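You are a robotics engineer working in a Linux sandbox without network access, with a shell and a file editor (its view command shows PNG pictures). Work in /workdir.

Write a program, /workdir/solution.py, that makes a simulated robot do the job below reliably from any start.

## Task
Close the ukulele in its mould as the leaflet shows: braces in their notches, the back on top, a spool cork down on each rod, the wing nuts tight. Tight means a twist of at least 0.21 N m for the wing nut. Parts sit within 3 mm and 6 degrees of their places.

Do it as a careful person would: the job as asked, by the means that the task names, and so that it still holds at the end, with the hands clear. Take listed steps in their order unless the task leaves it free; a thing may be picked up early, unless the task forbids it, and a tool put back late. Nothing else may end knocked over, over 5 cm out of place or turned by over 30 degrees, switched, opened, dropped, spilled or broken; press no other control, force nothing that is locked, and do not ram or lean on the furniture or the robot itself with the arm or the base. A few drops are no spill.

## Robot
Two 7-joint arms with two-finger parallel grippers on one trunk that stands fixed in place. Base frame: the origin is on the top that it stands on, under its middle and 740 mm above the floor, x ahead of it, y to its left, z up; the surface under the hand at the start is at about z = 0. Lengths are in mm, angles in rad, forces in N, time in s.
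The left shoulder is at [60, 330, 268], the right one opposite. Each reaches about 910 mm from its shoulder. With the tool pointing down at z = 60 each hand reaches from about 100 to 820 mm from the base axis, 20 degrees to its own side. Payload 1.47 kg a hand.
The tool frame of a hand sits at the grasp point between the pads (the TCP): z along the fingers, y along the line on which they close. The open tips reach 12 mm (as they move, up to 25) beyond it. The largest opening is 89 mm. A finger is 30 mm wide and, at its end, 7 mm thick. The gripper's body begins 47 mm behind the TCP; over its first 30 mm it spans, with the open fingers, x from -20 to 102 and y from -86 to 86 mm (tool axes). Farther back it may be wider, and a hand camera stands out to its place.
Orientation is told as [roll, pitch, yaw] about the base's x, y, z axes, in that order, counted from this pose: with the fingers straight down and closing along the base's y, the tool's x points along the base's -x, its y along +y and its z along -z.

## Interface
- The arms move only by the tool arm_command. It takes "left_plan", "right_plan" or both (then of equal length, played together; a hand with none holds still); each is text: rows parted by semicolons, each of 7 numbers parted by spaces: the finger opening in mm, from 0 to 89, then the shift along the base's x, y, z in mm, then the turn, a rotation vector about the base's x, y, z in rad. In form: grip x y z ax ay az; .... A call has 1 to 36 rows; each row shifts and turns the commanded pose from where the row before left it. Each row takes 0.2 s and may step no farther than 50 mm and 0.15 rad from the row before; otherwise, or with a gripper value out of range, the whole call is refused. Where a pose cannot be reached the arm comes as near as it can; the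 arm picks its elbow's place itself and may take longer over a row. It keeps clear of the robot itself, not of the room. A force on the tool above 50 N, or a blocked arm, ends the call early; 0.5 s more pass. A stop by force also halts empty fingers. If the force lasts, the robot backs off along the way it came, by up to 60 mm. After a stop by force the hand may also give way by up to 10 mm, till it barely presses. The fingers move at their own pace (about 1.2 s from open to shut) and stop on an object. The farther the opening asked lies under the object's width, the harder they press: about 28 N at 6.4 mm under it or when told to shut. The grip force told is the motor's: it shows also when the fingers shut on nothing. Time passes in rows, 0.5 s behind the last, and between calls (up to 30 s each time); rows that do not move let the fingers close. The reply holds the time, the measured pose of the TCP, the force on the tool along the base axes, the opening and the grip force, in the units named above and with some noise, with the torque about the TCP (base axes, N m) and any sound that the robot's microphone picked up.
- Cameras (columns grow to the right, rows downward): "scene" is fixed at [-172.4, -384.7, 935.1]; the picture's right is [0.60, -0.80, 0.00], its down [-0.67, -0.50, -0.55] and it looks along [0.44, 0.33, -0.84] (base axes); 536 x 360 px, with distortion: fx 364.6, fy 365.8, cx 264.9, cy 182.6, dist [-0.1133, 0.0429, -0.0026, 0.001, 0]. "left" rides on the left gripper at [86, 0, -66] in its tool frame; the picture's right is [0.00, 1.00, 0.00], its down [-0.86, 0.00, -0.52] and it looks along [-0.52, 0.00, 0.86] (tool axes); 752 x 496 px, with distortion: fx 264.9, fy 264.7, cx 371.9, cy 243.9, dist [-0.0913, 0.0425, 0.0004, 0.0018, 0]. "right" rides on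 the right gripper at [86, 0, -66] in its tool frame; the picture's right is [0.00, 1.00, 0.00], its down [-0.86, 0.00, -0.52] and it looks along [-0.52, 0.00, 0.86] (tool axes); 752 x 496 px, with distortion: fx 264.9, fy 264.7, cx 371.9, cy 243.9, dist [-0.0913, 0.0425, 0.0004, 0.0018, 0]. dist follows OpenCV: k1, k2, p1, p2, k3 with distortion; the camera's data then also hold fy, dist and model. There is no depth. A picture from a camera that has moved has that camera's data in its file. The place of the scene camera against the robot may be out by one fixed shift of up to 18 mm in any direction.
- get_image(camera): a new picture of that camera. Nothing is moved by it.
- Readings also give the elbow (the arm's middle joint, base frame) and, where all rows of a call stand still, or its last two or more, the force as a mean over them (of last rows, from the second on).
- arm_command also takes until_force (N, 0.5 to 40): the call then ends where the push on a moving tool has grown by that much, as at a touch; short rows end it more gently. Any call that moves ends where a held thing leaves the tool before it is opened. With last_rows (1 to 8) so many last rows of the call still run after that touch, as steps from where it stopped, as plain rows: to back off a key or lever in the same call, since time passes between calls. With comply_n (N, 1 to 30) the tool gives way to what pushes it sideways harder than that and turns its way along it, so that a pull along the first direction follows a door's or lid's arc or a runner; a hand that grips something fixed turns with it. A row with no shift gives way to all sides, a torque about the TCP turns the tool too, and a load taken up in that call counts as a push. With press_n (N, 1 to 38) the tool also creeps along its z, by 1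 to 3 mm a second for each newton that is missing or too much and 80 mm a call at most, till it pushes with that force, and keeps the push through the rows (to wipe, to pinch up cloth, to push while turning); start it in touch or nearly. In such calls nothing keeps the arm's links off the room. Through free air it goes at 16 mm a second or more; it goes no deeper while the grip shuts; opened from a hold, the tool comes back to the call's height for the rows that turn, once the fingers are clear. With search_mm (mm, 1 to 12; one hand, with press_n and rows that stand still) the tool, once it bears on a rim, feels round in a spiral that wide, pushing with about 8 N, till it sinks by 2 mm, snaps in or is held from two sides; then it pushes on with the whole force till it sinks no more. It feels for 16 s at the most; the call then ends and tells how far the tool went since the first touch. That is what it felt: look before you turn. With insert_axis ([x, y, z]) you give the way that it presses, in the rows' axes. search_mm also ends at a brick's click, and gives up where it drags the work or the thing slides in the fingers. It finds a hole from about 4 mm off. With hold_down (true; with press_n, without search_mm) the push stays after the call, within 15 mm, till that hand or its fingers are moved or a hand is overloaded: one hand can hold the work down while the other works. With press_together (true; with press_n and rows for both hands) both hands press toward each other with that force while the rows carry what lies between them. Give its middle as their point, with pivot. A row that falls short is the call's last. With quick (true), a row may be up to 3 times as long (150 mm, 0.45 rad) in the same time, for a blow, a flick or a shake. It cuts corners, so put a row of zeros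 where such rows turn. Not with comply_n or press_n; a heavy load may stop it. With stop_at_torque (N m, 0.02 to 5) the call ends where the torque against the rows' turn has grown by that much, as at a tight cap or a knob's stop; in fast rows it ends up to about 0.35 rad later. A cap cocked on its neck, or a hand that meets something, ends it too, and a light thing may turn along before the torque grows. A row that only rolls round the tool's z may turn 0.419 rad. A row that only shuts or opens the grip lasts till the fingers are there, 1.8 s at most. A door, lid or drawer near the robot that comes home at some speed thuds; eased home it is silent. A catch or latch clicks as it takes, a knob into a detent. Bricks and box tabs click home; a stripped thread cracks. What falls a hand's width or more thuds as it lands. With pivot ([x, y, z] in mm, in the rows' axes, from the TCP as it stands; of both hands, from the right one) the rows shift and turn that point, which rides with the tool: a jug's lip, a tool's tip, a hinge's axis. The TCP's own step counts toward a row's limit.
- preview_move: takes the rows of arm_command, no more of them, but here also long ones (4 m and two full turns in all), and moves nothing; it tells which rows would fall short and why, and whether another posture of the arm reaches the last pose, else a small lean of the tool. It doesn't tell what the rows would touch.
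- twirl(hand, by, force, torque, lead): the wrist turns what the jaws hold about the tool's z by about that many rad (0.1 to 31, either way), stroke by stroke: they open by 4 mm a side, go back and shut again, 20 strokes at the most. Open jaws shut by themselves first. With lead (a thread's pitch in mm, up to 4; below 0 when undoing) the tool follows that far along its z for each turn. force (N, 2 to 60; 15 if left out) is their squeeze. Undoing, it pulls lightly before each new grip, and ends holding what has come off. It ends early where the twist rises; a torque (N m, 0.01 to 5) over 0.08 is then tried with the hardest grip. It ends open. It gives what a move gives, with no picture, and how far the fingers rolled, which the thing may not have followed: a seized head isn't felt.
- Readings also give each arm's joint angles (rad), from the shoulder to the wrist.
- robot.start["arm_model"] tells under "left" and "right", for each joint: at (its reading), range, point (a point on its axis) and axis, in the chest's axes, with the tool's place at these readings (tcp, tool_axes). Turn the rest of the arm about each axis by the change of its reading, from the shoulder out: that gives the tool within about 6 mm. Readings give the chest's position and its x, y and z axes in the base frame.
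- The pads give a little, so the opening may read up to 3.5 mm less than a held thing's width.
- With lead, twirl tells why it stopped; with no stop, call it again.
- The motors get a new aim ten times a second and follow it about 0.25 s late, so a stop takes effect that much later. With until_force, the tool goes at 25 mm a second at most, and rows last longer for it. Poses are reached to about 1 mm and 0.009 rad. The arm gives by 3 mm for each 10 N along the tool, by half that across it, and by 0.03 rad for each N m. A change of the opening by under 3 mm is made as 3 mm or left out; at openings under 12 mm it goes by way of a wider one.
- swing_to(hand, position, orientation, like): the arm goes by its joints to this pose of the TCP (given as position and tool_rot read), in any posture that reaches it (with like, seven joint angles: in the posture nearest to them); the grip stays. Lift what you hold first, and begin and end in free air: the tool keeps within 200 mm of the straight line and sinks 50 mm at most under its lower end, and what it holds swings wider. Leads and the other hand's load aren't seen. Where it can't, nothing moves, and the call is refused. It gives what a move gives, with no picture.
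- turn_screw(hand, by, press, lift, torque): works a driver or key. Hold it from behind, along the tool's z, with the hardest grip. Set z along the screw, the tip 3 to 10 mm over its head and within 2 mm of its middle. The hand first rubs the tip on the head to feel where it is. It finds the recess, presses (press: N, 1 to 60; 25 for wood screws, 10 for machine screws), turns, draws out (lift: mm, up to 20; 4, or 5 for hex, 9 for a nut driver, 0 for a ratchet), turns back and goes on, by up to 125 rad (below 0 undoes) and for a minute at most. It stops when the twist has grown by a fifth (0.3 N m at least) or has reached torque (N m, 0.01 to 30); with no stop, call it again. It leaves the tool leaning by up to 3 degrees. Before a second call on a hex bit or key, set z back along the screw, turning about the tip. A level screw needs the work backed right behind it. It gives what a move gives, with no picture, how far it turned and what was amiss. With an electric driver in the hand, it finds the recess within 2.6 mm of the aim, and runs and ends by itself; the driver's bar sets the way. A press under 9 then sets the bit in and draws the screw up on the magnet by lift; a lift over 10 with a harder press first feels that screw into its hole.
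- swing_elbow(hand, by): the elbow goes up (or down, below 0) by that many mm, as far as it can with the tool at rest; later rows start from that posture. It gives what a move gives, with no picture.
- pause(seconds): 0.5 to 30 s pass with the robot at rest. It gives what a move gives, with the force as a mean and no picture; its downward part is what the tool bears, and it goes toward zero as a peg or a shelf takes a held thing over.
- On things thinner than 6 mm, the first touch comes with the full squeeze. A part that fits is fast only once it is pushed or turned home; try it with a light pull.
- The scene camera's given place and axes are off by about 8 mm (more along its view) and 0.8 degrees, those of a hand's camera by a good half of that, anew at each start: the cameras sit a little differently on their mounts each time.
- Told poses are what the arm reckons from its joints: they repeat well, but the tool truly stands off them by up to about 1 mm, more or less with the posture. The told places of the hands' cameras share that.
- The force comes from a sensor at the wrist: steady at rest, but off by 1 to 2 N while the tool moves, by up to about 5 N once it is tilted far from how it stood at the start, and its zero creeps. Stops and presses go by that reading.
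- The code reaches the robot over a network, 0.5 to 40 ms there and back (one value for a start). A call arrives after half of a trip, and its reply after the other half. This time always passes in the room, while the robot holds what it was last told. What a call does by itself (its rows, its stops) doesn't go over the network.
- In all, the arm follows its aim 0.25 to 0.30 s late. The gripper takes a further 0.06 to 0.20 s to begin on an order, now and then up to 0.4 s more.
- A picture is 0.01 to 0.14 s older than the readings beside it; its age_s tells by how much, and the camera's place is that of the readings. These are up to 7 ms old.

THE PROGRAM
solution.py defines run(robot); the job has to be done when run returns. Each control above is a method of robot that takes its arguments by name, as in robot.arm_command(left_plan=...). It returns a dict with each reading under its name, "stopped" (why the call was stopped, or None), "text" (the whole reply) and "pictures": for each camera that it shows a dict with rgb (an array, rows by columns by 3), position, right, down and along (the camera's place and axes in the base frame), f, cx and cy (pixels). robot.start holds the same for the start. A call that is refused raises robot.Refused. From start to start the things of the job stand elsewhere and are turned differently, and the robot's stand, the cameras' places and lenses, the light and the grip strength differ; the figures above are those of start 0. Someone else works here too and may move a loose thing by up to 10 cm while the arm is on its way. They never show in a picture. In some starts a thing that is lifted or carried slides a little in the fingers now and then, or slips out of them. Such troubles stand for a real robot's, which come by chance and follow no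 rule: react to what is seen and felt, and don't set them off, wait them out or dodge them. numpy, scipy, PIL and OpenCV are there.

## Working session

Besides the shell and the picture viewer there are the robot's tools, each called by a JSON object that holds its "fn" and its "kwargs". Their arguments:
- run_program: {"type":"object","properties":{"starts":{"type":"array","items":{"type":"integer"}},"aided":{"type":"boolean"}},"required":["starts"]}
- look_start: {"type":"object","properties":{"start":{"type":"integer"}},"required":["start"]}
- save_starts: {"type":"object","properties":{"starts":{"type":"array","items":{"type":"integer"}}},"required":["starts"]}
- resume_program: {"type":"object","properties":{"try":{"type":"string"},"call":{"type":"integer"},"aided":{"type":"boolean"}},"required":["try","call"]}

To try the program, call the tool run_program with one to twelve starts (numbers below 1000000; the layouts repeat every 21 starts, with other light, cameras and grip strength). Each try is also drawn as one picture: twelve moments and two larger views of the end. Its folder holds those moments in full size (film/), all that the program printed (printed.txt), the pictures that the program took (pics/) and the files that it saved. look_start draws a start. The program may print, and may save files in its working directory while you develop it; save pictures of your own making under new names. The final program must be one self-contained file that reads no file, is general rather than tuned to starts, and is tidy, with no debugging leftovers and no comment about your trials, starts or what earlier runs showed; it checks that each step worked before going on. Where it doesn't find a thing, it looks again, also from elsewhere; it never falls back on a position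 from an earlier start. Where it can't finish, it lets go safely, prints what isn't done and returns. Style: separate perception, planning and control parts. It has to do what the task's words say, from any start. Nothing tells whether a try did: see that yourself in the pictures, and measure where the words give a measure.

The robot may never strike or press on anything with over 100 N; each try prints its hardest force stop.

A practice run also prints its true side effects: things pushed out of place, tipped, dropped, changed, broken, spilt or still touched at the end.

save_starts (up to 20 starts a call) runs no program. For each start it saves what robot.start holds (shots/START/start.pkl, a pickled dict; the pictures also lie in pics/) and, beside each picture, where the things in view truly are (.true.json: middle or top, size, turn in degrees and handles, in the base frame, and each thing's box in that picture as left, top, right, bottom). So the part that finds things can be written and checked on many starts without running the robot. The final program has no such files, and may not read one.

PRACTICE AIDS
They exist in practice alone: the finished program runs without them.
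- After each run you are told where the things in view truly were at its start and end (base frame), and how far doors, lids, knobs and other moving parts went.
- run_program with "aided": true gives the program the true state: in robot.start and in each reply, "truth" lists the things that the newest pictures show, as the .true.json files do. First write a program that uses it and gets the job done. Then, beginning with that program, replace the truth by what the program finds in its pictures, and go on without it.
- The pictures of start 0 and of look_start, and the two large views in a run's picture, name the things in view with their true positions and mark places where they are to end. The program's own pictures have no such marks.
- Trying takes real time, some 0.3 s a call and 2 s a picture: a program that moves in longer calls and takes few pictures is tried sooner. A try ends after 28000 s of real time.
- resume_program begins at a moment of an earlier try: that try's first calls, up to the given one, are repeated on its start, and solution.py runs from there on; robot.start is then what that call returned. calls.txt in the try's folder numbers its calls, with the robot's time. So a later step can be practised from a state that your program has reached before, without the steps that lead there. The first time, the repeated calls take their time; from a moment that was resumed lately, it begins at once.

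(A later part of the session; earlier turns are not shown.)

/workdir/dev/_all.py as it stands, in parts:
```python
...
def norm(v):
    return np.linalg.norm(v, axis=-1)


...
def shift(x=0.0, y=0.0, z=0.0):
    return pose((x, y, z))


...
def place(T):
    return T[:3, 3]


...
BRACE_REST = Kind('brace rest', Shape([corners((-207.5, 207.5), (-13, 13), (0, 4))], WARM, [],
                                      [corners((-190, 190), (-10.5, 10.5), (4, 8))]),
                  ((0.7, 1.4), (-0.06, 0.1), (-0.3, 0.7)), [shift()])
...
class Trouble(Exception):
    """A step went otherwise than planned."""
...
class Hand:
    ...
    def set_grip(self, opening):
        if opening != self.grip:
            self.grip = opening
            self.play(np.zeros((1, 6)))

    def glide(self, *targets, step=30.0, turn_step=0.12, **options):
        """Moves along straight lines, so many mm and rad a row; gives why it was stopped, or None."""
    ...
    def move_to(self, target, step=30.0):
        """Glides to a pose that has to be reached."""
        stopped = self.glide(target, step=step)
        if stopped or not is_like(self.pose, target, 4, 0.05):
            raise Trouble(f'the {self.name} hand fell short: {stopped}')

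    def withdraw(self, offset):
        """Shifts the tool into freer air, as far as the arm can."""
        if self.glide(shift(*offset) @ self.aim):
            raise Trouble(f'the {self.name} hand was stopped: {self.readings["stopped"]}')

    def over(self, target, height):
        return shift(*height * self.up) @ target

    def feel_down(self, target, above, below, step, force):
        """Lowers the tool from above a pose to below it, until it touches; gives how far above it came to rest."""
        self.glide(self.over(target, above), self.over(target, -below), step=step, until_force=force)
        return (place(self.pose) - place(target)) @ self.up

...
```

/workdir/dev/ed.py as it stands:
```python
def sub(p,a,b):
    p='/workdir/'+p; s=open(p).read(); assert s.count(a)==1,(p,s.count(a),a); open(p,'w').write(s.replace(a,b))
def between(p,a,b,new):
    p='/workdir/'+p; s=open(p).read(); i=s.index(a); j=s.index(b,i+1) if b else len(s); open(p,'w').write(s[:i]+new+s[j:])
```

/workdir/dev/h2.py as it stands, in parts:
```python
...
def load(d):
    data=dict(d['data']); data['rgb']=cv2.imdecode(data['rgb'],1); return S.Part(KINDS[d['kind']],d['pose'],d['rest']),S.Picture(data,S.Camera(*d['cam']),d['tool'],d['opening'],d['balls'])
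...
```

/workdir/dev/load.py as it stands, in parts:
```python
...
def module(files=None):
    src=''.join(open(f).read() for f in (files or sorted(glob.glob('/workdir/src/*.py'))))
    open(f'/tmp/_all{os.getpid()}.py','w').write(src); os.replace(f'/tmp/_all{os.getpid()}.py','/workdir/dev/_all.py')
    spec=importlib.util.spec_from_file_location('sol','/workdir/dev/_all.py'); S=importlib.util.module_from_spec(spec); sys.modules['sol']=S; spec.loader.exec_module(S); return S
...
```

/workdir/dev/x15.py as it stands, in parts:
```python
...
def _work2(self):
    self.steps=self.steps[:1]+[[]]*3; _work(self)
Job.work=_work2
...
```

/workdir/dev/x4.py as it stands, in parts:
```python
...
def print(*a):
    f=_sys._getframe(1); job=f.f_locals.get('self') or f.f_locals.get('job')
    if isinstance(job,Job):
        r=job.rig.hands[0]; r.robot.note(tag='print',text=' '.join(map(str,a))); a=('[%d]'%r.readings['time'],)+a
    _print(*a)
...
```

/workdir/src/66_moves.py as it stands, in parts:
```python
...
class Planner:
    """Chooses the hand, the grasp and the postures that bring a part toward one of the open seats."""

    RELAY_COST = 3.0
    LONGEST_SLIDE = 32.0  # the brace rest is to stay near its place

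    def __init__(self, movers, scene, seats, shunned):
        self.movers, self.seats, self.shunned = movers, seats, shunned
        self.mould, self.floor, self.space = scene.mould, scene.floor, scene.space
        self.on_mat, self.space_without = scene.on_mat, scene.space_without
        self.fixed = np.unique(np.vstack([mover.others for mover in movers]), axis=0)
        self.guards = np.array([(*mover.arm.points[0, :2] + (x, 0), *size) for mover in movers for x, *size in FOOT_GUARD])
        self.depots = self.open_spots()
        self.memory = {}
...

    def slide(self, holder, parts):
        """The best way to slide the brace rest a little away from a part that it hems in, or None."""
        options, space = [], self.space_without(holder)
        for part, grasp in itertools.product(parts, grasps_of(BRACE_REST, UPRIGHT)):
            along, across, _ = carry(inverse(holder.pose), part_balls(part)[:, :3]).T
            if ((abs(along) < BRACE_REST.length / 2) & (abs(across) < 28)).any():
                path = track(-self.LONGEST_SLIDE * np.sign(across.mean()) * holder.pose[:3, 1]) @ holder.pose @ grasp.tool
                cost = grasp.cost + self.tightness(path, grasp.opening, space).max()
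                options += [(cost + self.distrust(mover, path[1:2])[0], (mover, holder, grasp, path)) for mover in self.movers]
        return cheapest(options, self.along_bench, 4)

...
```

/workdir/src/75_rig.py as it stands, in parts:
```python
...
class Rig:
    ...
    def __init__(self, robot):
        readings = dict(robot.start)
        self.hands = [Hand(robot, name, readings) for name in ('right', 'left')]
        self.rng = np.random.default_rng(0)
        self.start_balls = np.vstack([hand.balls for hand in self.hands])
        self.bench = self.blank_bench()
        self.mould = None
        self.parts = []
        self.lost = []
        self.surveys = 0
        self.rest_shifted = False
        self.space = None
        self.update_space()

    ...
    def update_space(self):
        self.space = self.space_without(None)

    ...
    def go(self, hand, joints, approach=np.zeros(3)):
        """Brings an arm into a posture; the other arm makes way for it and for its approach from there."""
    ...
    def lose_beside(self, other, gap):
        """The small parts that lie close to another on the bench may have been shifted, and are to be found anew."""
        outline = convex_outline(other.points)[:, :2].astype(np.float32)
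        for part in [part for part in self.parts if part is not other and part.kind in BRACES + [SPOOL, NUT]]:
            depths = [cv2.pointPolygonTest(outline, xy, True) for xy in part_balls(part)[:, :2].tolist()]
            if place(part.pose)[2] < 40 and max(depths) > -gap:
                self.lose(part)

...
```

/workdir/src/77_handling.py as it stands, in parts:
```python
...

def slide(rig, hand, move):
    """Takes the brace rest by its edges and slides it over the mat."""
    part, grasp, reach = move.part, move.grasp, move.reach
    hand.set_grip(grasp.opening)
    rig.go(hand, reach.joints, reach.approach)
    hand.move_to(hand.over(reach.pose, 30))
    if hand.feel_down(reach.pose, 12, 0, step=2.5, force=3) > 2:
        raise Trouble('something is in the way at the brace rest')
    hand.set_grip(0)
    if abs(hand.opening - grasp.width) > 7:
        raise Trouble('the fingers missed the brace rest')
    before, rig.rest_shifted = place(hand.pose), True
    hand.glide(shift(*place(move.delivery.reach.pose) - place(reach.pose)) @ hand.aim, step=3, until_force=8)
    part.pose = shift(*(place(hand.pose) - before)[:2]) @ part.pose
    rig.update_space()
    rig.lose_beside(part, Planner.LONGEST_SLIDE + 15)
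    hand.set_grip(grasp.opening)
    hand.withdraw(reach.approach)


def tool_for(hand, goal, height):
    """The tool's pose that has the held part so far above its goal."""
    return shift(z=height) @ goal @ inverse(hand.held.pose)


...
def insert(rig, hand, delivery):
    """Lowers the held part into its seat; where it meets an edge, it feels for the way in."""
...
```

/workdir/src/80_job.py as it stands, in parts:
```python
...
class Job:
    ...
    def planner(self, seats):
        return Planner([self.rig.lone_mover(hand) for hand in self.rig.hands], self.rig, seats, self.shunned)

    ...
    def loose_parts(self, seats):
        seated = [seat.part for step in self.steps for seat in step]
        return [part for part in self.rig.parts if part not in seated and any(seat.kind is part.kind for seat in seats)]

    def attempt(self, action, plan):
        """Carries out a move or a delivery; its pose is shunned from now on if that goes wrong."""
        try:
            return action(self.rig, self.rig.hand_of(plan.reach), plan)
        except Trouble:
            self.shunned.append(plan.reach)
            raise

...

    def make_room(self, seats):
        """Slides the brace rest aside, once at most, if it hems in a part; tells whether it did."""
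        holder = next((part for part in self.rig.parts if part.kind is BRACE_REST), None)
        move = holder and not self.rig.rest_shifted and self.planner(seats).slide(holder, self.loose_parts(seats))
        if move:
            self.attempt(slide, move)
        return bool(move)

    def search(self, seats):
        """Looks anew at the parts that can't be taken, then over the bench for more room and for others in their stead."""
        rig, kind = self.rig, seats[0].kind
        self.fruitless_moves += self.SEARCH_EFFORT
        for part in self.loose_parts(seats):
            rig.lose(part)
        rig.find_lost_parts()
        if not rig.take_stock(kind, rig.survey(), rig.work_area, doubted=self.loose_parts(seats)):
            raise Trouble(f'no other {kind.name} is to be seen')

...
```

{"fn": "run_program", "kwargs": {"starts": [169,190,22,43,64,85], "aided": true}}

```text
start 169: the program ran to its end; ended at 272 s after 151 calls; force stops 0; side effects: none; picture: runs/037_start169/film.png
truly, at the start (base frame, mm): middle brace middle [110.0, 109.0, 7.0], turned 23.0 degrees; short brace middle [163.0, 69.0, 7.0], turned 1.0 degrees; long brace middle [240.0, 24.0, 9.0], turned 179.0 degrees; ukulele back middle [405.0, 278.0, 13.0], turned 171.0 degrees; clamp spool middle [49.0, -186.0, 9.0], turned 135.0 degrees; clamp spool middle [206.0, -261.0, 9.0], turned -95.0 degrees; clamp spool middle [541.0, -328.0, 9.0], turned -19.0 degrees; clamp spool middle [127.0, -244.0, 9.0], turned -2.0 degrees; clamp spool middle [365.0, -160.0, 9.0], turned 11.0 degrees; wing nut middle [298.0, -254.0, 7.0], turned -57.0 degrees; wing nut middle [443.0, -133.0, 7.0], turned 117.0 degrees; wing nut middle [403.0, -229.0, 7.0], turned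 -162.0 degrees; wing nut middle [285.0, -138.0, 7.0], turned 132.0 degrees; wing nut middle [458.0, -208.0, 7.0], turned -123.0 degrees; rectifier valve middle [418.0, -339.0, 57.0], turned -90.0 degrees; power valve middle [333.0, -339.0, 49.0], turned -90.0 degrees
truly, at the end (base frame, mm): middle brace middle [359.0, 115.0, 63.0], turned -90.0 degrees; short brace middle [358.0, 62.0, 63.0], turned -90.0 degrees; long brace middle [358.0, -19.0, 63.0], turned -90.0 degrees; ukulele back middle [405.0, 278.0, 13.0], turned 171.0 degrees; clamp spool middle [49.0, -186.0, 9.0], turned 135.0 degrees; clamp spool middle [206.0, -261.0, 9.0], turned -95.0 degrees; clamp spool middle [541.0, -328.0, 9.0], turned -19.0 degrees; clamp spool middle [127.0, -244.0, 9.0], turned -2.0 degrees; clamp spool middle [365.0, -160.0, 9.0], turned 11.0 degrees; wing nut middle [298.0, -254.0, 7.0], turned -57.0 degrees; wing nut middle [443.0, -133.0, 7.0], turned 117.0 degrees; wing nut middle [403.0, -229.0, 7.0], turned -162.0 degrees; wing nut middle [285.0, -138.0, 7.0], turned 132.0 degrees; wing nut middle [458.0, -208.0, 7.0], turned -123.0 degrees; rectifier valve middle [418.0, -339.0, 57.0], turned -90.0 degrees; small valve middle [418.0, -393.0, 43.0], turned -90.0 degrees
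[272] The ukulele is closed and clamped.
real s 390 cpu 43

start 190: the program ran to its end; ended at 309 s after 166 calls; force stops 0; side effects: none; picture: runs/037_start190/film.png
truly, at the start (base frame, mm): middle brace middle [111.0, 109.0, 7.0], turned 23.0 degrees; short brace middle [163.0, 69.0, 7.0], turned 1.0 degrees; long brace middle [240.0, 24.0, 9.0], turned 179.0 degrees; ukulele back middle [405.0, 277.0, 13.0], turned 171.0 degrees; clamp spool middle [49.0, -186.0, 9.0], turned 135.0 degrees; clamp spool middle [206.0, -261.0, 9.0], turned -95.0 degrees; clamp spool middle [540.0, -328.0, 9.0], turned -19.0 degrees; clamp spool middle [126.0, -244.0, 9.0], turned -2.0 degrees; clamp spool middle [365.0, -160.0, 9.0], turned 11.0 degrees; wing nut middle [298.0, -254.0, 7.0], turned -57.0 degrees; wing nut middle [443.0, -133.0, 7.0], turned 117.0 degrees; wing nut middle [403.0, -229.0, 7.0], turned -162.0 degrees; wing nut middle [285.0, -138.0, 7.0], turned 132.0 degrees; wing nut middle [458.0, -208.0, 7.0], turned -123.0 degrees; power valve middle [333.0, -339.0, 49.0], turned -90.0 degrees; rectifier valve middle [418.0, -339.0, 57.0], turned -90.0 degrees
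truly, at the end (base frame, mm): middle brace middle [358.0, 115.0, 63.0], turned 90.0 degrees; short brace middle [357.0, 62.0, 63.0], turned -90.0 degrees; long brace middle [357.0, -20.0, 63.0], turned -90.0 degrees; ukulele back middle [405.0, 277.0, 13.0], turned 171.0 degrees; clamp spool middle [49.0, -186.0, 9.0], turned 135.0 degrees; clamp spool middle [206.0, -261.0, 9.0], turned -95.0 degrees; clamp spool middle [540.0, -328.0, 9.0], turned -19.0 degrees; clamp spool middle [126.0, -244.0, 9.0], turned -2.0 degrees; clamp spool middle [365.0, -160.0, 9.0], turned 11.0 degrees; wing nut middle [298.0, -254.0, 7.0], turned -57.0 degrees; wing nut middle [443.0, -133.0, 7.0], turned 117.0 degrees; wing nut middle [403.0, -229.0, 7.0], turned -162.0 degrees; wing nut middle [285.0, -138.0, 7.0], turned 132.0 degrees; wing nut middle [458.0, -208.0, 7.0], turned -123.0 degrees; rectifier valve middle [418.0, -339.0, 57.0], turned -90.0 degrees; small valve middle [418.0, -393.0, 43.0], turned -90.0 degrees
[308] The ukulele is closed and clamped.
real s 422 cpu 45

start 22: the program ran to its end; ended at 335 s after 177 calls; force stops 0; side effects: none; picture: runs/037_start22/film.png
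truly, at the start (base frame, mm): middle brace middle [110.0, 109.0, 7.0], turned 23.0 degrees; short brace middle [163.0, 69.0, 7.0], turned 1.0 degrees; long brace middle [240.0, 24.0, 9.0], turned 179.0 degrees; ukulele back middle [405.0, 278.0, 13.0], turned 171.0 degrees; clamp spool middle [49.0, -186.0, 9.0], turned 135.0 degrees; clamp spool middle [206.0, -261.0, 9.0], turned -95.0 degrees; clamp spool middle [541.0, -328.0, 9.0], turned -19.0 degrees; clamp spool middle [365.0, -160.0, 9.0], turned 11.0 degrees; wing nut middle [298.0, -254.0, 7.0], turned -57.0 degrees; wing nut middle [443.0, -133.0, 7.0], turned 117.0 degrees; wing nut middle [403.0, -229.0, 7.0], turned -162.0 degrees; wing nut middle [285.0, -138.0, 7.0], turned 132.0 degrees; wing nut middle [458.0, -208.0, 7.0], turned -123.0 degrees; rectifier valve middle [418.0, -339.0, 57.0], turned -90.0 degrees; power valve middle [333.0, -339.0, 49.0], turned -90.0 degrees; small valve middle [418.0, -393.0, 43.0], turned -90.0 degrees
truly, at the end (base frame, mm): middle brace middle [359.0, 115.0, 63.0], turned 90.0 degrees; short brace middle [358.0, 62.0, 63.0], turned -90.0 degrees; long brace middle [359.0, -20.0, 63.0], turned -90.0 degrees; ukulele back middle [405.0, 278.0, 13.0], turned 171.0 degrees; clamp spool middle [49.0, -186.0, 9.0], turned 135.0 degrees; clamp spool middle [206.0, -261.0, 9.0], turned -95.0 degrees; clamp spool middle [541.0, -328.0, 9.0], turned -19.0 degrees; clamp spool middle [127.0, -244.0, 9.0], turned -2.0 degrees; clamp spool middle [365.0, -160.0, 9.0], turned 11.0 degrees; wing nut middle [298.0, -254.0, 7.0], turned -57.0 degrees; wing nut middle [443.0, -133.0, 7.0], turned 117.0 degrees; wing nut middle [403.0, -229.0, 7.0], turned -162.0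 degrees; wing nut middle [285.0, -138.0, 7.0], turned 132.0 degrees; wing nut middle [458.0, -208.0, 7.0], turned -123.0 degrees; rectifier valve middle [418.0, -339.0, 57.0], turned -90.0 degrees; small valve middle [418.0, -393.0, 43.0], turned -90.0 degrees
[195] Trying again: something is in the way at the brace rest
[259] Trying again: the long brace does not slide on
[334] The ukulele is closed and clamped.
real s 458 cpu 55

start 43: the program ran to its end; ended at 275 s after 146 calls; force stops 0; side effects: none; picture: runs/037_start43/film.png
truly, at the start (base frame, mm): middle brace middle [110.0, 109.0, 7.0], turned 23.0 degrees; short brace middle [163.0, 69.0, 7.0], turned 1.0 degrees; long brace middle [240.0, 24.0, 9.0], turned 179.0 degrees; ukulele back middle [405.0, 278.0, 13.0], turned 171.0 degrees; clamp spool middle [49.0, -186.0, 9.0], turned 135.0 degrees; clamp spool middle [206.0, -261.0, 9.0], turned -95.0 degrees; clamp spool middle [541.0, -328.0, 9.0], turned -19.0 degrees; clamp spool middle [127.0, -244.0, 9.0], turned -2.0 degrees; clamp spool middle [365.0, -160.0, 9.0], turned 11.0 degrees; wing nut middle [298.0, -254.0, 7.0], turned -57.0 degrees; wing nut middle [443.0, -133.0, 7.0], turned 117.0 degrees; wing nut middle [403.0, -229.0, 7.0], turned -162.0 degrees; wing nut middle [285.0, -138.0, 7.0], turned 132.0 degrees; wing nut middle [458.0, -208.0, 7.0], turned -123.0 degrees; rectifier valve middle [418.0, -339.0, 57.0], turned -90.0 degrees; power valve middle [333.0, -339.0, 49.0], turned -90.0 degrees
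truly, at the end (base frame, mm): middle brace middle [358.0, 115.0, 63.0], turned 90.0 degrees; short brace middle [359.0, 62.0, 63.0], turned -90.0 degrees; long brace middle [359.0, -19.0, 63.0], turned 90.0 degrees; ukulele back middle [405.0, 278.0, 13.0], turned 171.0 degrees; clamp spool middle [49.0, -186.0, 9.0], turned 135.0 degrees; clamp spool middle [206.0, -261.0, 9.0], turned -95.0 degrees; clamp spool middle [541.0, -328.0, 9.0], turned -19.0 degrees; clamp spool middle [127.0, -244.0, 9.0], turned -2.0 degrees; clamp spool middle [365.0, -160.0, 9.0], turned 11.0 degrees; wing nut middle [298.0, -254.0, 7.0], turned -57.0 degrees; wing nut middle [443.0, -133.0, 7.0], turned 117.0 degrees; wing nut middle [403.0, -229.0, 7.0], turned -162.0 degrees; wing nut middle [285.0, -138.0, 7.0], turned 132.0 degrees; wing nut middle [458.0, -208.0, 7.0], turned -123.0 degrees; rectifier valve middle [418.0, -339.0, 57.0], turned -90.0 degrees; small valve middle [418.0, -393.0, 43.0], turned -90.0 degrees
[275] The ukulele is closed and clamped.
real s 386 cpu 41

start 64: the program ran to its end; ended at 346 s after 173 calls; force stops 0; side effects: none; picture: runs/037_start64/film.png
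truly, at the start (base frame, mm): middle brace middle [110.0, 109.0, 7.0], turned 23.0 degrees; short brace middle [163.0, 69.0, 7.0], turned 1.0 degrees; long brace middle [240.0, 24.0, 9.0], turned 179.0 degrees; ukulele back middle [405.0, 278.0, 13.0], turned 171.0 degrees; clamp spool middle [49.0, -186.0, 9.0], turned 135.0 degrees; clamp spool middle [206.0, -261.0, 9.0], turned -95.0 degrees; clamp spool middle [541.0, -328.0, 9.0], turned -19.0 degrees; clamp spool middle [127.0, -244.0, 9.0], turned -2.0 degrees; clamp spool middle [365.0, -160.0, 9.0], turned 11.0 degrees; wing nut middle [298.0, -254.0, 7.0], turned -57.0 degrees; wing nut middle [443.0, -133.0, 7.0], turned 117.0 degrees; wing nut middle [403.0, -229.0, 7.0], turned -162.0 degrees; wing nut middle [285.0, -138.0, 7.0], turned 132.0 degrees; wing nut middle [458.0, -208.0, 7.0], turned -123.0 degrees; rectifier valve middle [418.0, -339.0, 57.0], turned -90.0 degrees; power valve middle [333.0, -339.0, 49.0], turned -90.0 degrees
truly, at the end (base frame, mm): middle brace middle [357.0, 115.0, 63.0], turned 90.0 degrees; short brace middle [358.0, 62.0, 63.0], turned -90.0 degrees; long brace middle [359.0, -20.0, 63.0], turned 90.0 degrees; ukulele back middle [405.0, 278.0, 13.0], turned 171.0 degrees; clamp spool middle [49.0, -186.0, 9.0], turned 135.0 degrees; clamp spool middle [206.0, -261.0, 9.0], turned -95.0 degrees; clamp spool middle [541.0, -328.0, 9.0], turned -19.0 degrees; clamp spool middle [127.0, -244.0, 9.0], turned -2.0 degrees; clamp spool middle [365.0, -160.0, 9.0], turned 11.0 degrees; wing nut middle [298.0, -254.0, 7.0], turned -57.0 degrees; wing nut middle [443.0, -133.0, 7.0], turned 117.0 degrees; wing nut middle [403.0, -229.0, 7.0], turned -162.0 degrees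; wing nut middle [285.0, -138.0, 7.0], turned 132.0 degrees; wing nut middle [458.0, -208.0, 7.0], turned -123.0 degrees; rectifier valve middle [418.0, -339.0, 57.0], turned -90.0 degrees; small valve middle [418.0, -393.0, 43.0], turned -90.0 degrees
[194] Trying again: the fingers missed the brace rest
[213] Trying again: the fingers missed the brace rest
[226] Trying again: something is in the way at the brace rest
[247] Trying again: the fingers missed the brace rest
[345] The ukulele is closed and clamped.
real s 450 cpu 51

start 85: the program ran to its end; ended at 317 s after 158 calls; force stops 0; side effects: none; picture: runs/037_start85/film.png
truly, at the start (base frame, mm): middle brace middle [110.0, 109.0, 7.0], turned 23.0 degrees; short brace middle [163.0, 69.0, 7.0], turned 1.0 degrees; long brace middle [240.0, 24.0, 9.0], turned 179.0 degrees; ukulele back middle [405.0, 278.0, 13.0], turned 171.0 degrees; clamp spool middle [49.0, -186.0, 9.0], turned 135.0 degrees; clamp spool middle [206.0, -261.0, 9.0], turned -95.0 degrees; clamp spool middle [541.0, -328.0, 9.0], turned -19.0 degrees; clamp spool middle [127.0, -244.0, 9.0], turned -2.0 degrees; clamp spool middle [365.0, -160.0, 9.0], turned 11.0 degrees; wing nut middle [298.0, -254.0, 7.0], turned -57.0 degrees; wing nut middle [443.0, -133.0, 7.0], turned 117.0 degrees; wing nut middle [403.0, -229.0, 7.0], turned -162.0 degrees; wing nut middle [285.0, -138.0, 7.0], turned 132.0 degrees; wing nut middle [458.0, -208.0, 7.0], turned -123.0 degrees; ukulele leaflet middle [601.0, -64.0, 133.0], turned -88.0 degrees; power valve middle [333.0, -339.0, 49.0], turned -90.0 degrees
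truly, at the end (base frame, mm): middle brace middle [358.0, 115.0, 63.0], turned -90.0 degrees; short brace middle [358.0, 62.0, 63.0], turned -90.0 degrees; long brace middle [358.0, -20.0, 63.0], turned 90.0 degrees; ukulele back middle [405.0, 278.0, 13.0], turned 171.0 degrees; clamp spool middle [49.0, -186.0, 9.0], turned 135.0 degrees; clamp spool middle [206.0, -261.0, 9.0], turned -95.0 degrees; clamp spool middle [541.0, -328.0, 9.0], turned -19.0 degrees; clamp spool middle [127.0, -244.0, 9.0], turned -2.0 degrees; clamp spool middle [365.0, -160.0, 9.0], turned 11.0 degrees; wing nut middle [298.0, -254.0, 7.0], turned -57.0 degrees; wing nut middle [443.0, -133.0, 7.0], turned 117.0 degrees; wing nut middle [403.0, -229.0, 7.0], turned -162.0 degrees; wing nut middle [285.0, -138.0, 7.0], turned 132.0 degrees; wing nut middle [458.0, -208.0, 7.0], turned -123.0 degrees; power valve middle [333.0, -339.0, 49.0], turned -90.0 degrees; rectifier valve middle [418.0, -339.0, 57.0], turned -90.0 degrees
[194] Trying again: the fingers missed the brace rest
[215] Trying again: the fingers missed the brace rest
[230] Trying again: the fingers missed the brace rest
[317] The ukulele is closed and clamped.
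real s 433 cpu 47
```

```bash
cd /workdir; export OMP_NUM_THREADS=1 OPENBLAS_NUM_THREADS=1; for s in 169 190 22 43 64 85; do echo == $s; python3 dev/lg.py 037_start$s | tail -n +3 | cut -c1-90; done; cat > /tmp/sl.py <<'EOF'
import pickle,numpy as np,glob
np.set_printoptions(precision=1,suppress=True,linewidth=200)
for d in sorted(glob.glob('runs/037*')):
    L=pickle.load(open(d+'/log.pkl','rb')); on=0
    for n,kw,r,t in L:
        if n=='note':
            if kw['tag']=='move':
                on='slide' in kw['what']
                if on: h=dict(r='right',l='left')[kw['what'].split()[2]]; print(d[5:],kw['what'],kw['reach'][:3,3],kw['reach'][:3,2].round(2))
            elif kw['tag']=='snap' or kw['tag']=='print': on=0
            continue
        if on and n=='arm_command' and r[h+'_position'][2]<40: print('    ',np.array(r[h+'_position']),r[h+'_opening'],np.array(r[h+'_contact_force']),(r['stopped'] or '')[:30])
EOF
python3 /tmp/sl.py; grep -n "def finger_reach" -A6 src/20_robot.py
```

```text
== 169
182 snap2 rest slide r c2.9
206 snap3 long brace0 [236  24] r c10.6 push
218 snap4 long brace0 [236  24] r c10.6 push
244 snap5 long brace0 [237 219] r c1.2 seat
250 snap6 long brace0 [243 219] r c1.2 seat
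272   !! The ukulele is closed and clamped.
== 190
193 snap2 middle brace0 [ 93 185] r c2.2 seat
224 snap3 rest slide r c2.9
246 snap4 long brace0 [238  23] r c11.2 push
258 snap5 long brace0 [239  23] r c11.9 push
284 snap6 long brace0 [240 219] r c1.3 seat
309   !! The ukulele is closed and clamped.
== 22
183 snap2 rest slide r c2.9
196   !! Trying again: something is in the way at the brace rest
199 snap3 rest slide r c3.3
244 snap4 long brace0 [241  25] r c14.3 push
260   !! Trying again: the long brace does not slide on
262 snap5 long brace0 [241  52] r c14.9 push
272 snap6 long brace0 [242  54] r c16.3 push
300 snap7 long brace0 [ 243 -141] l c2.4 seat
312 snap8 long brace0 [ 243 -137] l c3.0 seat
335   !! The ukulele is closed and clamped.
== 43
190 snap2 rest slide r c2.9
219 snap3 long brace0 [238  23] r c10.9 push
248 snap4 long brace0 [238 218] r c1.3 seat
275   !! The ukulele is closed and clamped.
== 64
178 snap2 rest slide r c2.9
194   !! Trying again: the fingers missed the brace rest
199 snap3 rest slide r c3.3
214   !! Trying again: the fingers missed the brace rest
219 snap4 rest slide r c3.6
227   !! Trying again: something is in the way at the brace rest
230 snap5 rest slide l c4.1
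247   !! Trying again: the fingers missed the brace rest
252 snap6 rest slide r c4.0
293 snap7 long brace0 [237  24] r c10.8 push
323 snap8 long brace0 [238 217] r c1.2 seat
346   !! The ukulele is closed and clamped.
== 85
181 snap2 rest slide r c2.9
195   !! Trying again: the fingers missed the brace rest
200 snap3 rest slide r c3.3
216   !! Trying again: the fingers missed the brace rest
221 snap4 rest slide r c3.6
231   !! Trying again: the fingers missed the brace rest
236 snap5 rest slide r c4.0
260 snap6 long brace0 [242  24] r c12.4 push
289 snap7 long brace0 [ 241 -171] l c1.0 seat
317   !! The ukulele is closed and clamped.
037_start169 rest slide r c2.9 [208.4 176.7  25.8] [ 0.  0. -1.]
     [208.5 177.3  27. ] 46.1 [0.  0.1 0.2] 
     [208.6 177.2  27.1] 25.9 [ 0.4 -0.1  0.1] 
     [176.3 174.5  27.1] 25.9 [ 0.5  0.  -0.3] 
     [176.3 174.6  26.4] 45.7 [ 0.4  0.2 -0.2] 
037_start190 rest slide r c2.9 [209.  176.2  25.8] [ 0.  0. -1.]
     [209.  176.3  26.8] 45.9 [-0.1 -0.3  0. ] 
     [209.1 176.4  26.9] 25.9 [0.  0.  0.8] 
     [177.1 173.7  26.8] 25.9 [ 0.3 -0.3 -0.1] 
     [177.3 173.8  26.7] 45.9 [ 0.4 -0.2 -0.2] 
037_start22 rest slide r c2.9 [209.3 177.7  25.8] [ 0.  0. -1.]
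     [209.1 178.2  29.9] 46.0 [-0.3 -0.3  0.5] stopped in row 13 (right hand)
037_start22 rest slide r c3.3 [206.8 215.7  25.8] [ 0.  0. -1.]
     [206.6 215.7  26.1] 46.0 [0.  0.1 0.3] 
     [206.3 216.2  26.4] 25.9 [-0.1 -0.3  0.5] 
     [200.9 215.6  27.7] 0.0 [-1.5  0.5  2.6] stopped in row 3 (right hand):
     [201.5 215.1  26.9] 46.0 [-1.   0.4  1.8] 
037_start43 rest slide r c2.9 [209.3 176.5  25.8] [ 0.  0. -1.]
     [208.5 177.2  26.1] 46.0 [-0.1  0.7  0. ] 
     [208.6 177.2  26.1] 25.8 [ 0.3  0.9 -0.1] 
     [176.7 175.   26. ] 25.8 [ 0.3  0.1 -0.2] 
     [176.7 174.9  26. ] 46.0 [ 0.2  0.2 -0.1] 
037_start64 rest slide r c2.9 [209.2 176.9  25.8] [ 0.  0. -1.]
     [209.2 177.4  27.9] 45.8 [-1.  -0.5  0. ] 
     [210.1 178.4  30.3] 17.8 [-0.2  0.5  3. ] 
037_start64 rest slide r c3.3 [206.7 214.8  25.8] [ 0.  0. -1.]
     [207.4 215.2  27.6] 45.8 [0.1 0.1 0.2] 
     [207.4 215.7  29.2] 0.0 [-0.2 -0.3  3.6] 
037_start64 rest slide r c3.6 [209.2 176.9  25.8] [ 0.  0. -1.]
     [209.8 177.5  31.6] 45.8 [-0.3 -0.4  0.8] stopped in row 13 (right hand)
037_start64 rest slide l c4.1 [209.1 178.1  29.1] [-0.   0.3 -1. ]
     [209.7 178.1  30.8] 45.8 [-0.5  0.1  0.4] stopped in row 13 (left hand):
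     [210.  177.7  32.8] 0.0 [-0.6  0.2  0.7] stopped in row 1 (left hand): 
037_start64 rest slide r c4.0 [204.2 253.4  27.8] [-0.   0.1 -1. ]
     [204.4 254.1  29.5] 45.8 [-0.2  0.3  0.4] 
     [204.5 254.1  29.4] 25.9 [-0.1  0.1  0.4] 
     [172.5 252.1  29.3] 25.9 [0.  0.  0.2] 
     [172.8 252.1  29.3] 45.8 [0.  0.  0.1] 
037_start85 rest slide r c2.9 [209.5 176.9  25.8] [ 0.  0. -1.]
     [208.3 176.6  26.7] 45.9 [0.  0.3 0.5] 
     [208.7 177.8  28.9] 18.0 [-0.1  1.5  3.2] 
037_start85 rest slide r c3.3 [207.  214.9  25.8] [ 0.  0. -1.]
     [206.4 214.4  27. ] 45.9 [0.  0.1 1.3] 
     [206.7 214.9  28.1] 0.0 [0.4 0.5 3.5] 
037_start85 rest slide r c3.6 [209.5 176.9  25.8] [ 0.  0. -1.]
     [208.3 176.7  27.2] 45.9 [-0.2  0.4  0.9] stopped in row 13 (right hand)
     [209.3 177.1  28.8] 18.0 [0.9 0.7 3.3] 
037_start85 rest slide r c4.0 [204.5 253.5  27.8] [-0.   0.1 -1. ]
     [203.5 253.   28.8] 45.9 [-0.2  0.2  0.7] stopped in row 13 (right hand)
     [203.6 253.1  28.9] 26.0 [-0.3  0.3  0.7] 
     [171.7 250.6  28.9] 26.0 [0.  0.2 0.7] 
     [172.2 251.3  28.8] 45.6 [0.  0.4 0.4] 
24:def finger_reach(opening):
25-    """How far the finger tips stand beyond the TCP: they swing on parallel links."""
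26-    return 12 + math.sqrt(55 ** 2 - (35.465 - (88.9 - opening) / 2) ** 2) - 42.04
27-
28-
29-def finger_box(opening, side):
30-    """The corners of one finger's blade in the tool frame."""
```

```bash
cd /workdir; export OMP_NUM_THREADS=1 OPENBLAS_NUM_THREADS=1; python3 - <<'EOF'
import pickle,numpy as np,glob
np.set_printoptions(precision=2,suppress=True,linewidth=200)
for s in (169,190,22,43,64,85):
    L=pickle.load(open(f'runs/037_start{s}/log.pkl','rb'))
    sn=[l[1]['snap'] for l in L if l[0]=='note' and l[1].get('tag')=='snap']
    print(s,{h:v[2][:3,3] for h,v in sn[0]['hands'].items()},[p[1][:3,3] for p in sn[0]['parts'] if p[0]=='brace rest'],[p[1][:3,3] for p in sn[-1]['parts'] if p[0]=='brace rest'])
EOF
python3 dev/lg.py 037_start22 188 262 | cut -c1-210
```

```text
169 {'right': array([ 0.11, -0.15, -0.25]), 'left': array([ 0.  ,  0.  , -0.29])} [array([215.79,  62.89,   0.  ])] [array([183.49,  60.19,   0.  ])]
190 {'right': array([-0.16,  0.06, -0.86]), 'left': array([ 0.  ,  0.  , -0.04])} [array([216.25,  62.41,   0.  ])] [array([184.25,  59.71,   0.  ])]
22 {'right': array([ 0.78, -0.31, -0.15]), 'left': array([0.  , 0.  , 0.95])} [array([216.73,  63.98,   0.  ])] [array([211.33,  63.38,   0.  ])]
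43 {'right': array([ 0.64, -0.39,  0.05]), 'left': array([ 0.  ,  0.  , -0.73])} [array([216.5 ,  62.73,   0.  ])] [array([184.6 ,  60.53,   0.  ])]
64 {'right': array([-0.26, -0.5 , -1.21]), 'left': array([ 0.  ,  0.  , -0.22])} [array([216.46,  63.09,   0.  ])] [array([184.46,  61.09,   0.  ])]
85 {'right': array([0.77, 0.16, 0.1 ]), 'left': array([ 0.  ,  0.  , -0.21])} [array([216.89,  63.18,   0.  ])] [array([184.99,  60.68,   0.  ])]
188.4 l swi  -> [319.7 329.6 397.8] y-3.14 o88.8 F[-0.4 -0.1  0. ] Tz0.00 
190.4 r swi  -> [300.6 146.7 151.3] y-1.96 o46.0 F[-0.4  0.   0.5] Tz-0.01 
191.5 r swi  -> [208.8 177.7 115.6] y-1.50 o46.0 F[-0.1  0.1  0. ] Tz0.01 
192.5 r arm 2 g46 d[ -0.8   0.3 -59.9] a0.00  -> [208.9 177.5  56.1] y-1.50 o46.0 F[-0.2  0.   0. ] Tz0.00 
195.7 r arm 13 g46 d[  0.   0. -30.] a0.00 until=3 -> [209.1 178.2  29.9] y-1.50 o46.0 F[-0.3 -0.3  0.5] Tz0.00  the force on the tool changed by as much as was asked; the 
196   !! Trying again: something is in the way at the brace rest
199.3 r arm 8 g46 d[ 0.6  0.2 75. ] a0.00 until=15 -> [209.4 178.3 105.5] y-1.50 o46.0 F[-0.1 -0.1  0.1] Tz0.00 
199 snap3 rest slide r c3.3
202.8 l swi  -> [388.9 139.3 397.6] y2.62 o88.8 F[-0.3  0.1 -0.1] Tz-0.01 
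207.0 r swi  -> [206.7 215.6 116. ] y1.64 o46.0 F[-0.2  0.   0.2] Tz0.00 
208.0 r arm 2 g46 d[ -0.8   0.3 -59.9] a0.00  -> [206.5 216.1  55.9] y1.64 o46.0 F[0.  0.1 0.2] Tz0.00 
211.2 r arm 13 g46 d[  0.   0. -30.] a0.00 until=3 -> [206.6 215.7  26.1] y1.64 o46.0 F[0.  0.1 0.3] Tz0.00 
212.3 r arm 1 g0 d[0. 0. 0.] a0.00  -> [206.3 216.2  26.4] y1.64 o25.9 F[-0.1 -0.3  0.5] Tz-0.02 
213.6 r arm 11 g0 d[-31.9  -2.1   0. ] a0.00 until=8 -> [200.9 215.6  27.7] y1.64 o0.0 F[-1.5  0.5  2.6] Tz0.00  the force on the tool changed by as much as was asked; the 
215.2 r arm 1 g46 d[0. 0. 0.] a0.00  -> [201.5 215.1  26.9] y1.64 o46.0 F[-1.   0.4  1.8] Tz0.01 
216.5 r arm 4 g46 d[ 0.  0. 90.] a0.00  -> [201.8 215.4 116.5] y1.64 o46.0 F[-0.1  0.   0.3] Tz0.00 
220.0 r swi  -> [201.5  94.7 144.3] y-2.65 o46.0 F[ 0.7 -0.1  0.6] Tz0.00 
222.8 r swi  -> [203.2 -92.8 168.9] y-1.31 o46.0 F[ 3.1 -0.6  1.2] Tz-0.10 
225.0 r swi  -> [ 369.1 -228.   220.7] y-0.83 o46.0 F[ 2.3 -0.9  0.7] Tz0.07 
   look view 114
227.5 l swi  -> [440.  329.  398.2] y3.14 o88.8 F[ 0.1 -0.1 -0.2] Tz-0.01 
233.8 r swi  -> [336.4 -32.4 223.7] y1.51 o46.0 F[ 0.7  0.1 -0.2] Tz-0.03 
   look view 117
240.2 r swi  -> [170.5  54.6 231.6] y2.91 o46.0 F[-1.5  0.5 -0.3] Tz0.01 
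   look view 119
243.8 r swi  -> [236.2 -52.5 231.8] y-1.83 o46.0 F[ 0.  -0.1  0.7] Tz0.01 
   look view 121
244 snap4 long brace0 [241  25] r c14.3 push
248.3 r arm 1 g0 d[0. 0. 0.] a0.00  -> [236.2 -52.6 231.6] y-1.83 o0.0 F[0.  0.  0.6] Tz0.01 
250.8 r swi  -> [228.5 -61.1 124.3] y3.14 o0.0 F[0.  0.2 0.2] Tz0.01 
   look come_down 124
251.8 r arm 2 g0 d[ -0.8   0.3 -47.9] a0.00  -> [227.5 -60.7  75.6] y-3.14 o0.0 F[ 0.3 -0.1  0. ] Tz0.00 
   look come_down 126
254.4 r arm 9 g0 d[  0.   0. -42.] a0.00 until=4 -> [227.3 -60.7  33.6] y3.14 o0.0 F[-0.1  0.1  0.1] Tz0.01 
257.5 r arm 23 g0 d[-0.1 66.7  0. ] a0.00 until=6 -> [227.6 -29.1  34.9] y3.14 o0.0 F[-0.2 -0.1  0.3] Tz0.00  the force on the tool changed by as much as was asked; the 
258.3 r arm 1 g0 d[ 0. -2.  0.] a0.00  -> [227.3 -31.4  33.7] y3.14 o0.0 F[-0.2  0.2  0.3] Tz0.00 
259.7 r arm 4 g0 d[ 0.  0. 90.] a0.00  -> [227.3 -31.7 124.2] y3.14 o0.0 F[-0.3  0.3  0.2] Tz0.00 
260   !! Trying again: the long brace does not slide on
261.1 r arm 1 g42 d[0. 0. 0.] a0.00  -> [227.5 -31.4 124.5] y3.14 o42.0 F[-0.2  0.2 -0.1] Tz0.00 
```

```bash
cd /workdir; export OMP_NUM_THREADS=1 OPENBLAS_NUM_THREADS=1; cat > /tmp/e4.py <<'EOF'
import sys; sys.path.insert(0,'/workdir/dev')
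from ed import *
between('src/77_handling.py','def slide(rig, hand, move):','def tool_for(','''def slide(rig, hand, move):
    """Takes the brace rest by its edges and slides it aside. It is so thin that the finger tips stay on the mat."""
    part, grasp, reach = move.part, move.grasp, move.reach
    hand.set_grip(grasp.opening)
    rig.go(hand, reach.joints, reach.approach)
    hand.move_to(hand.over(reach.pose, 30))
    if hand.feel_down(reach.pose, 12, 7, step=2.5, force=4) > 1.5:
        raise Trouble('something is in the way at the brace rest')
    hand.withdraw(0.8 * Z)
    hand.set_grip(0)
    if abs(hand.opening - grasp.width) > 9:
        raise Trouble('the fingers missed the brace rest')
    before = place(hand.pose)
    hand.glide(shift(*place(move.delivery.reach.pose) - place(reach.pose)) @ hand.aim, step=3, until_force=12)
    offset = (place(hand.pose) - before)[:2]
    part.pose = shift(*offset) @ part.pose
    rig.leeway -= norm(offset)
    rig.update_space()
    rig.lose_beside(part, norm(offset) + 15)
    hand.set_grip(grasp.opening)
    hand.withdraw(reach.approach)


''')
sub('src/75_rig.py','''        self.rest_shifted = False
''','''        self.leeway = 32.0  # how far the brace rest may still be shifted and yet stay near its place
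''')
sub('src/66_moves.py','''    LONGEST_SLIDE = 32.0  # the brace rest is to stay near its place
''','')
sub('src/66_moves.py','''    def slide(self, holder, parts):
        """The best way to slide the brace rest a little away from a part that it hems in, or None."""''','''    def slide(self, holder, parts, far):
        """The best way to slide the brace rest so far away from a part that it hems in, or None."""''')
sub('src/66_moves.py','-self.LONGEST_SLIDE *','-far *')
sub('src/66_moves.py','(abs(across) < 28)','(abs(across) < 60 - far)')
between('src/80_job.py','    def make_room(','    def search(','''    def make_room(self, seats):
        """Slides the brace rest aside if it hems in a part; tells whether it did."""
        rig = self.rig
        holder = next((part for part in rig.parts if part.kind is BRACE_REST), None)
        move = holder and rig.leeway > 8 and self.planner(seats).slide(holder, self.loose_parts(seats), rig.leeway)
        if move:
            self.attempt(slide, move)
        return bool(move)

''')
s=open('/workdir/dev/x15.py').read()
s=s.replace("self.steps=self.steps[:1]+[[]]*3","self.steps=[self.steps[0][:1]]+[[]]*3")
open('/workdir/dev/x16.py','w').write(s)
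EOF
python3 /tmp/e4.py; sh dev/mk.sh dev/x16.py
```

```text
(no output)
```

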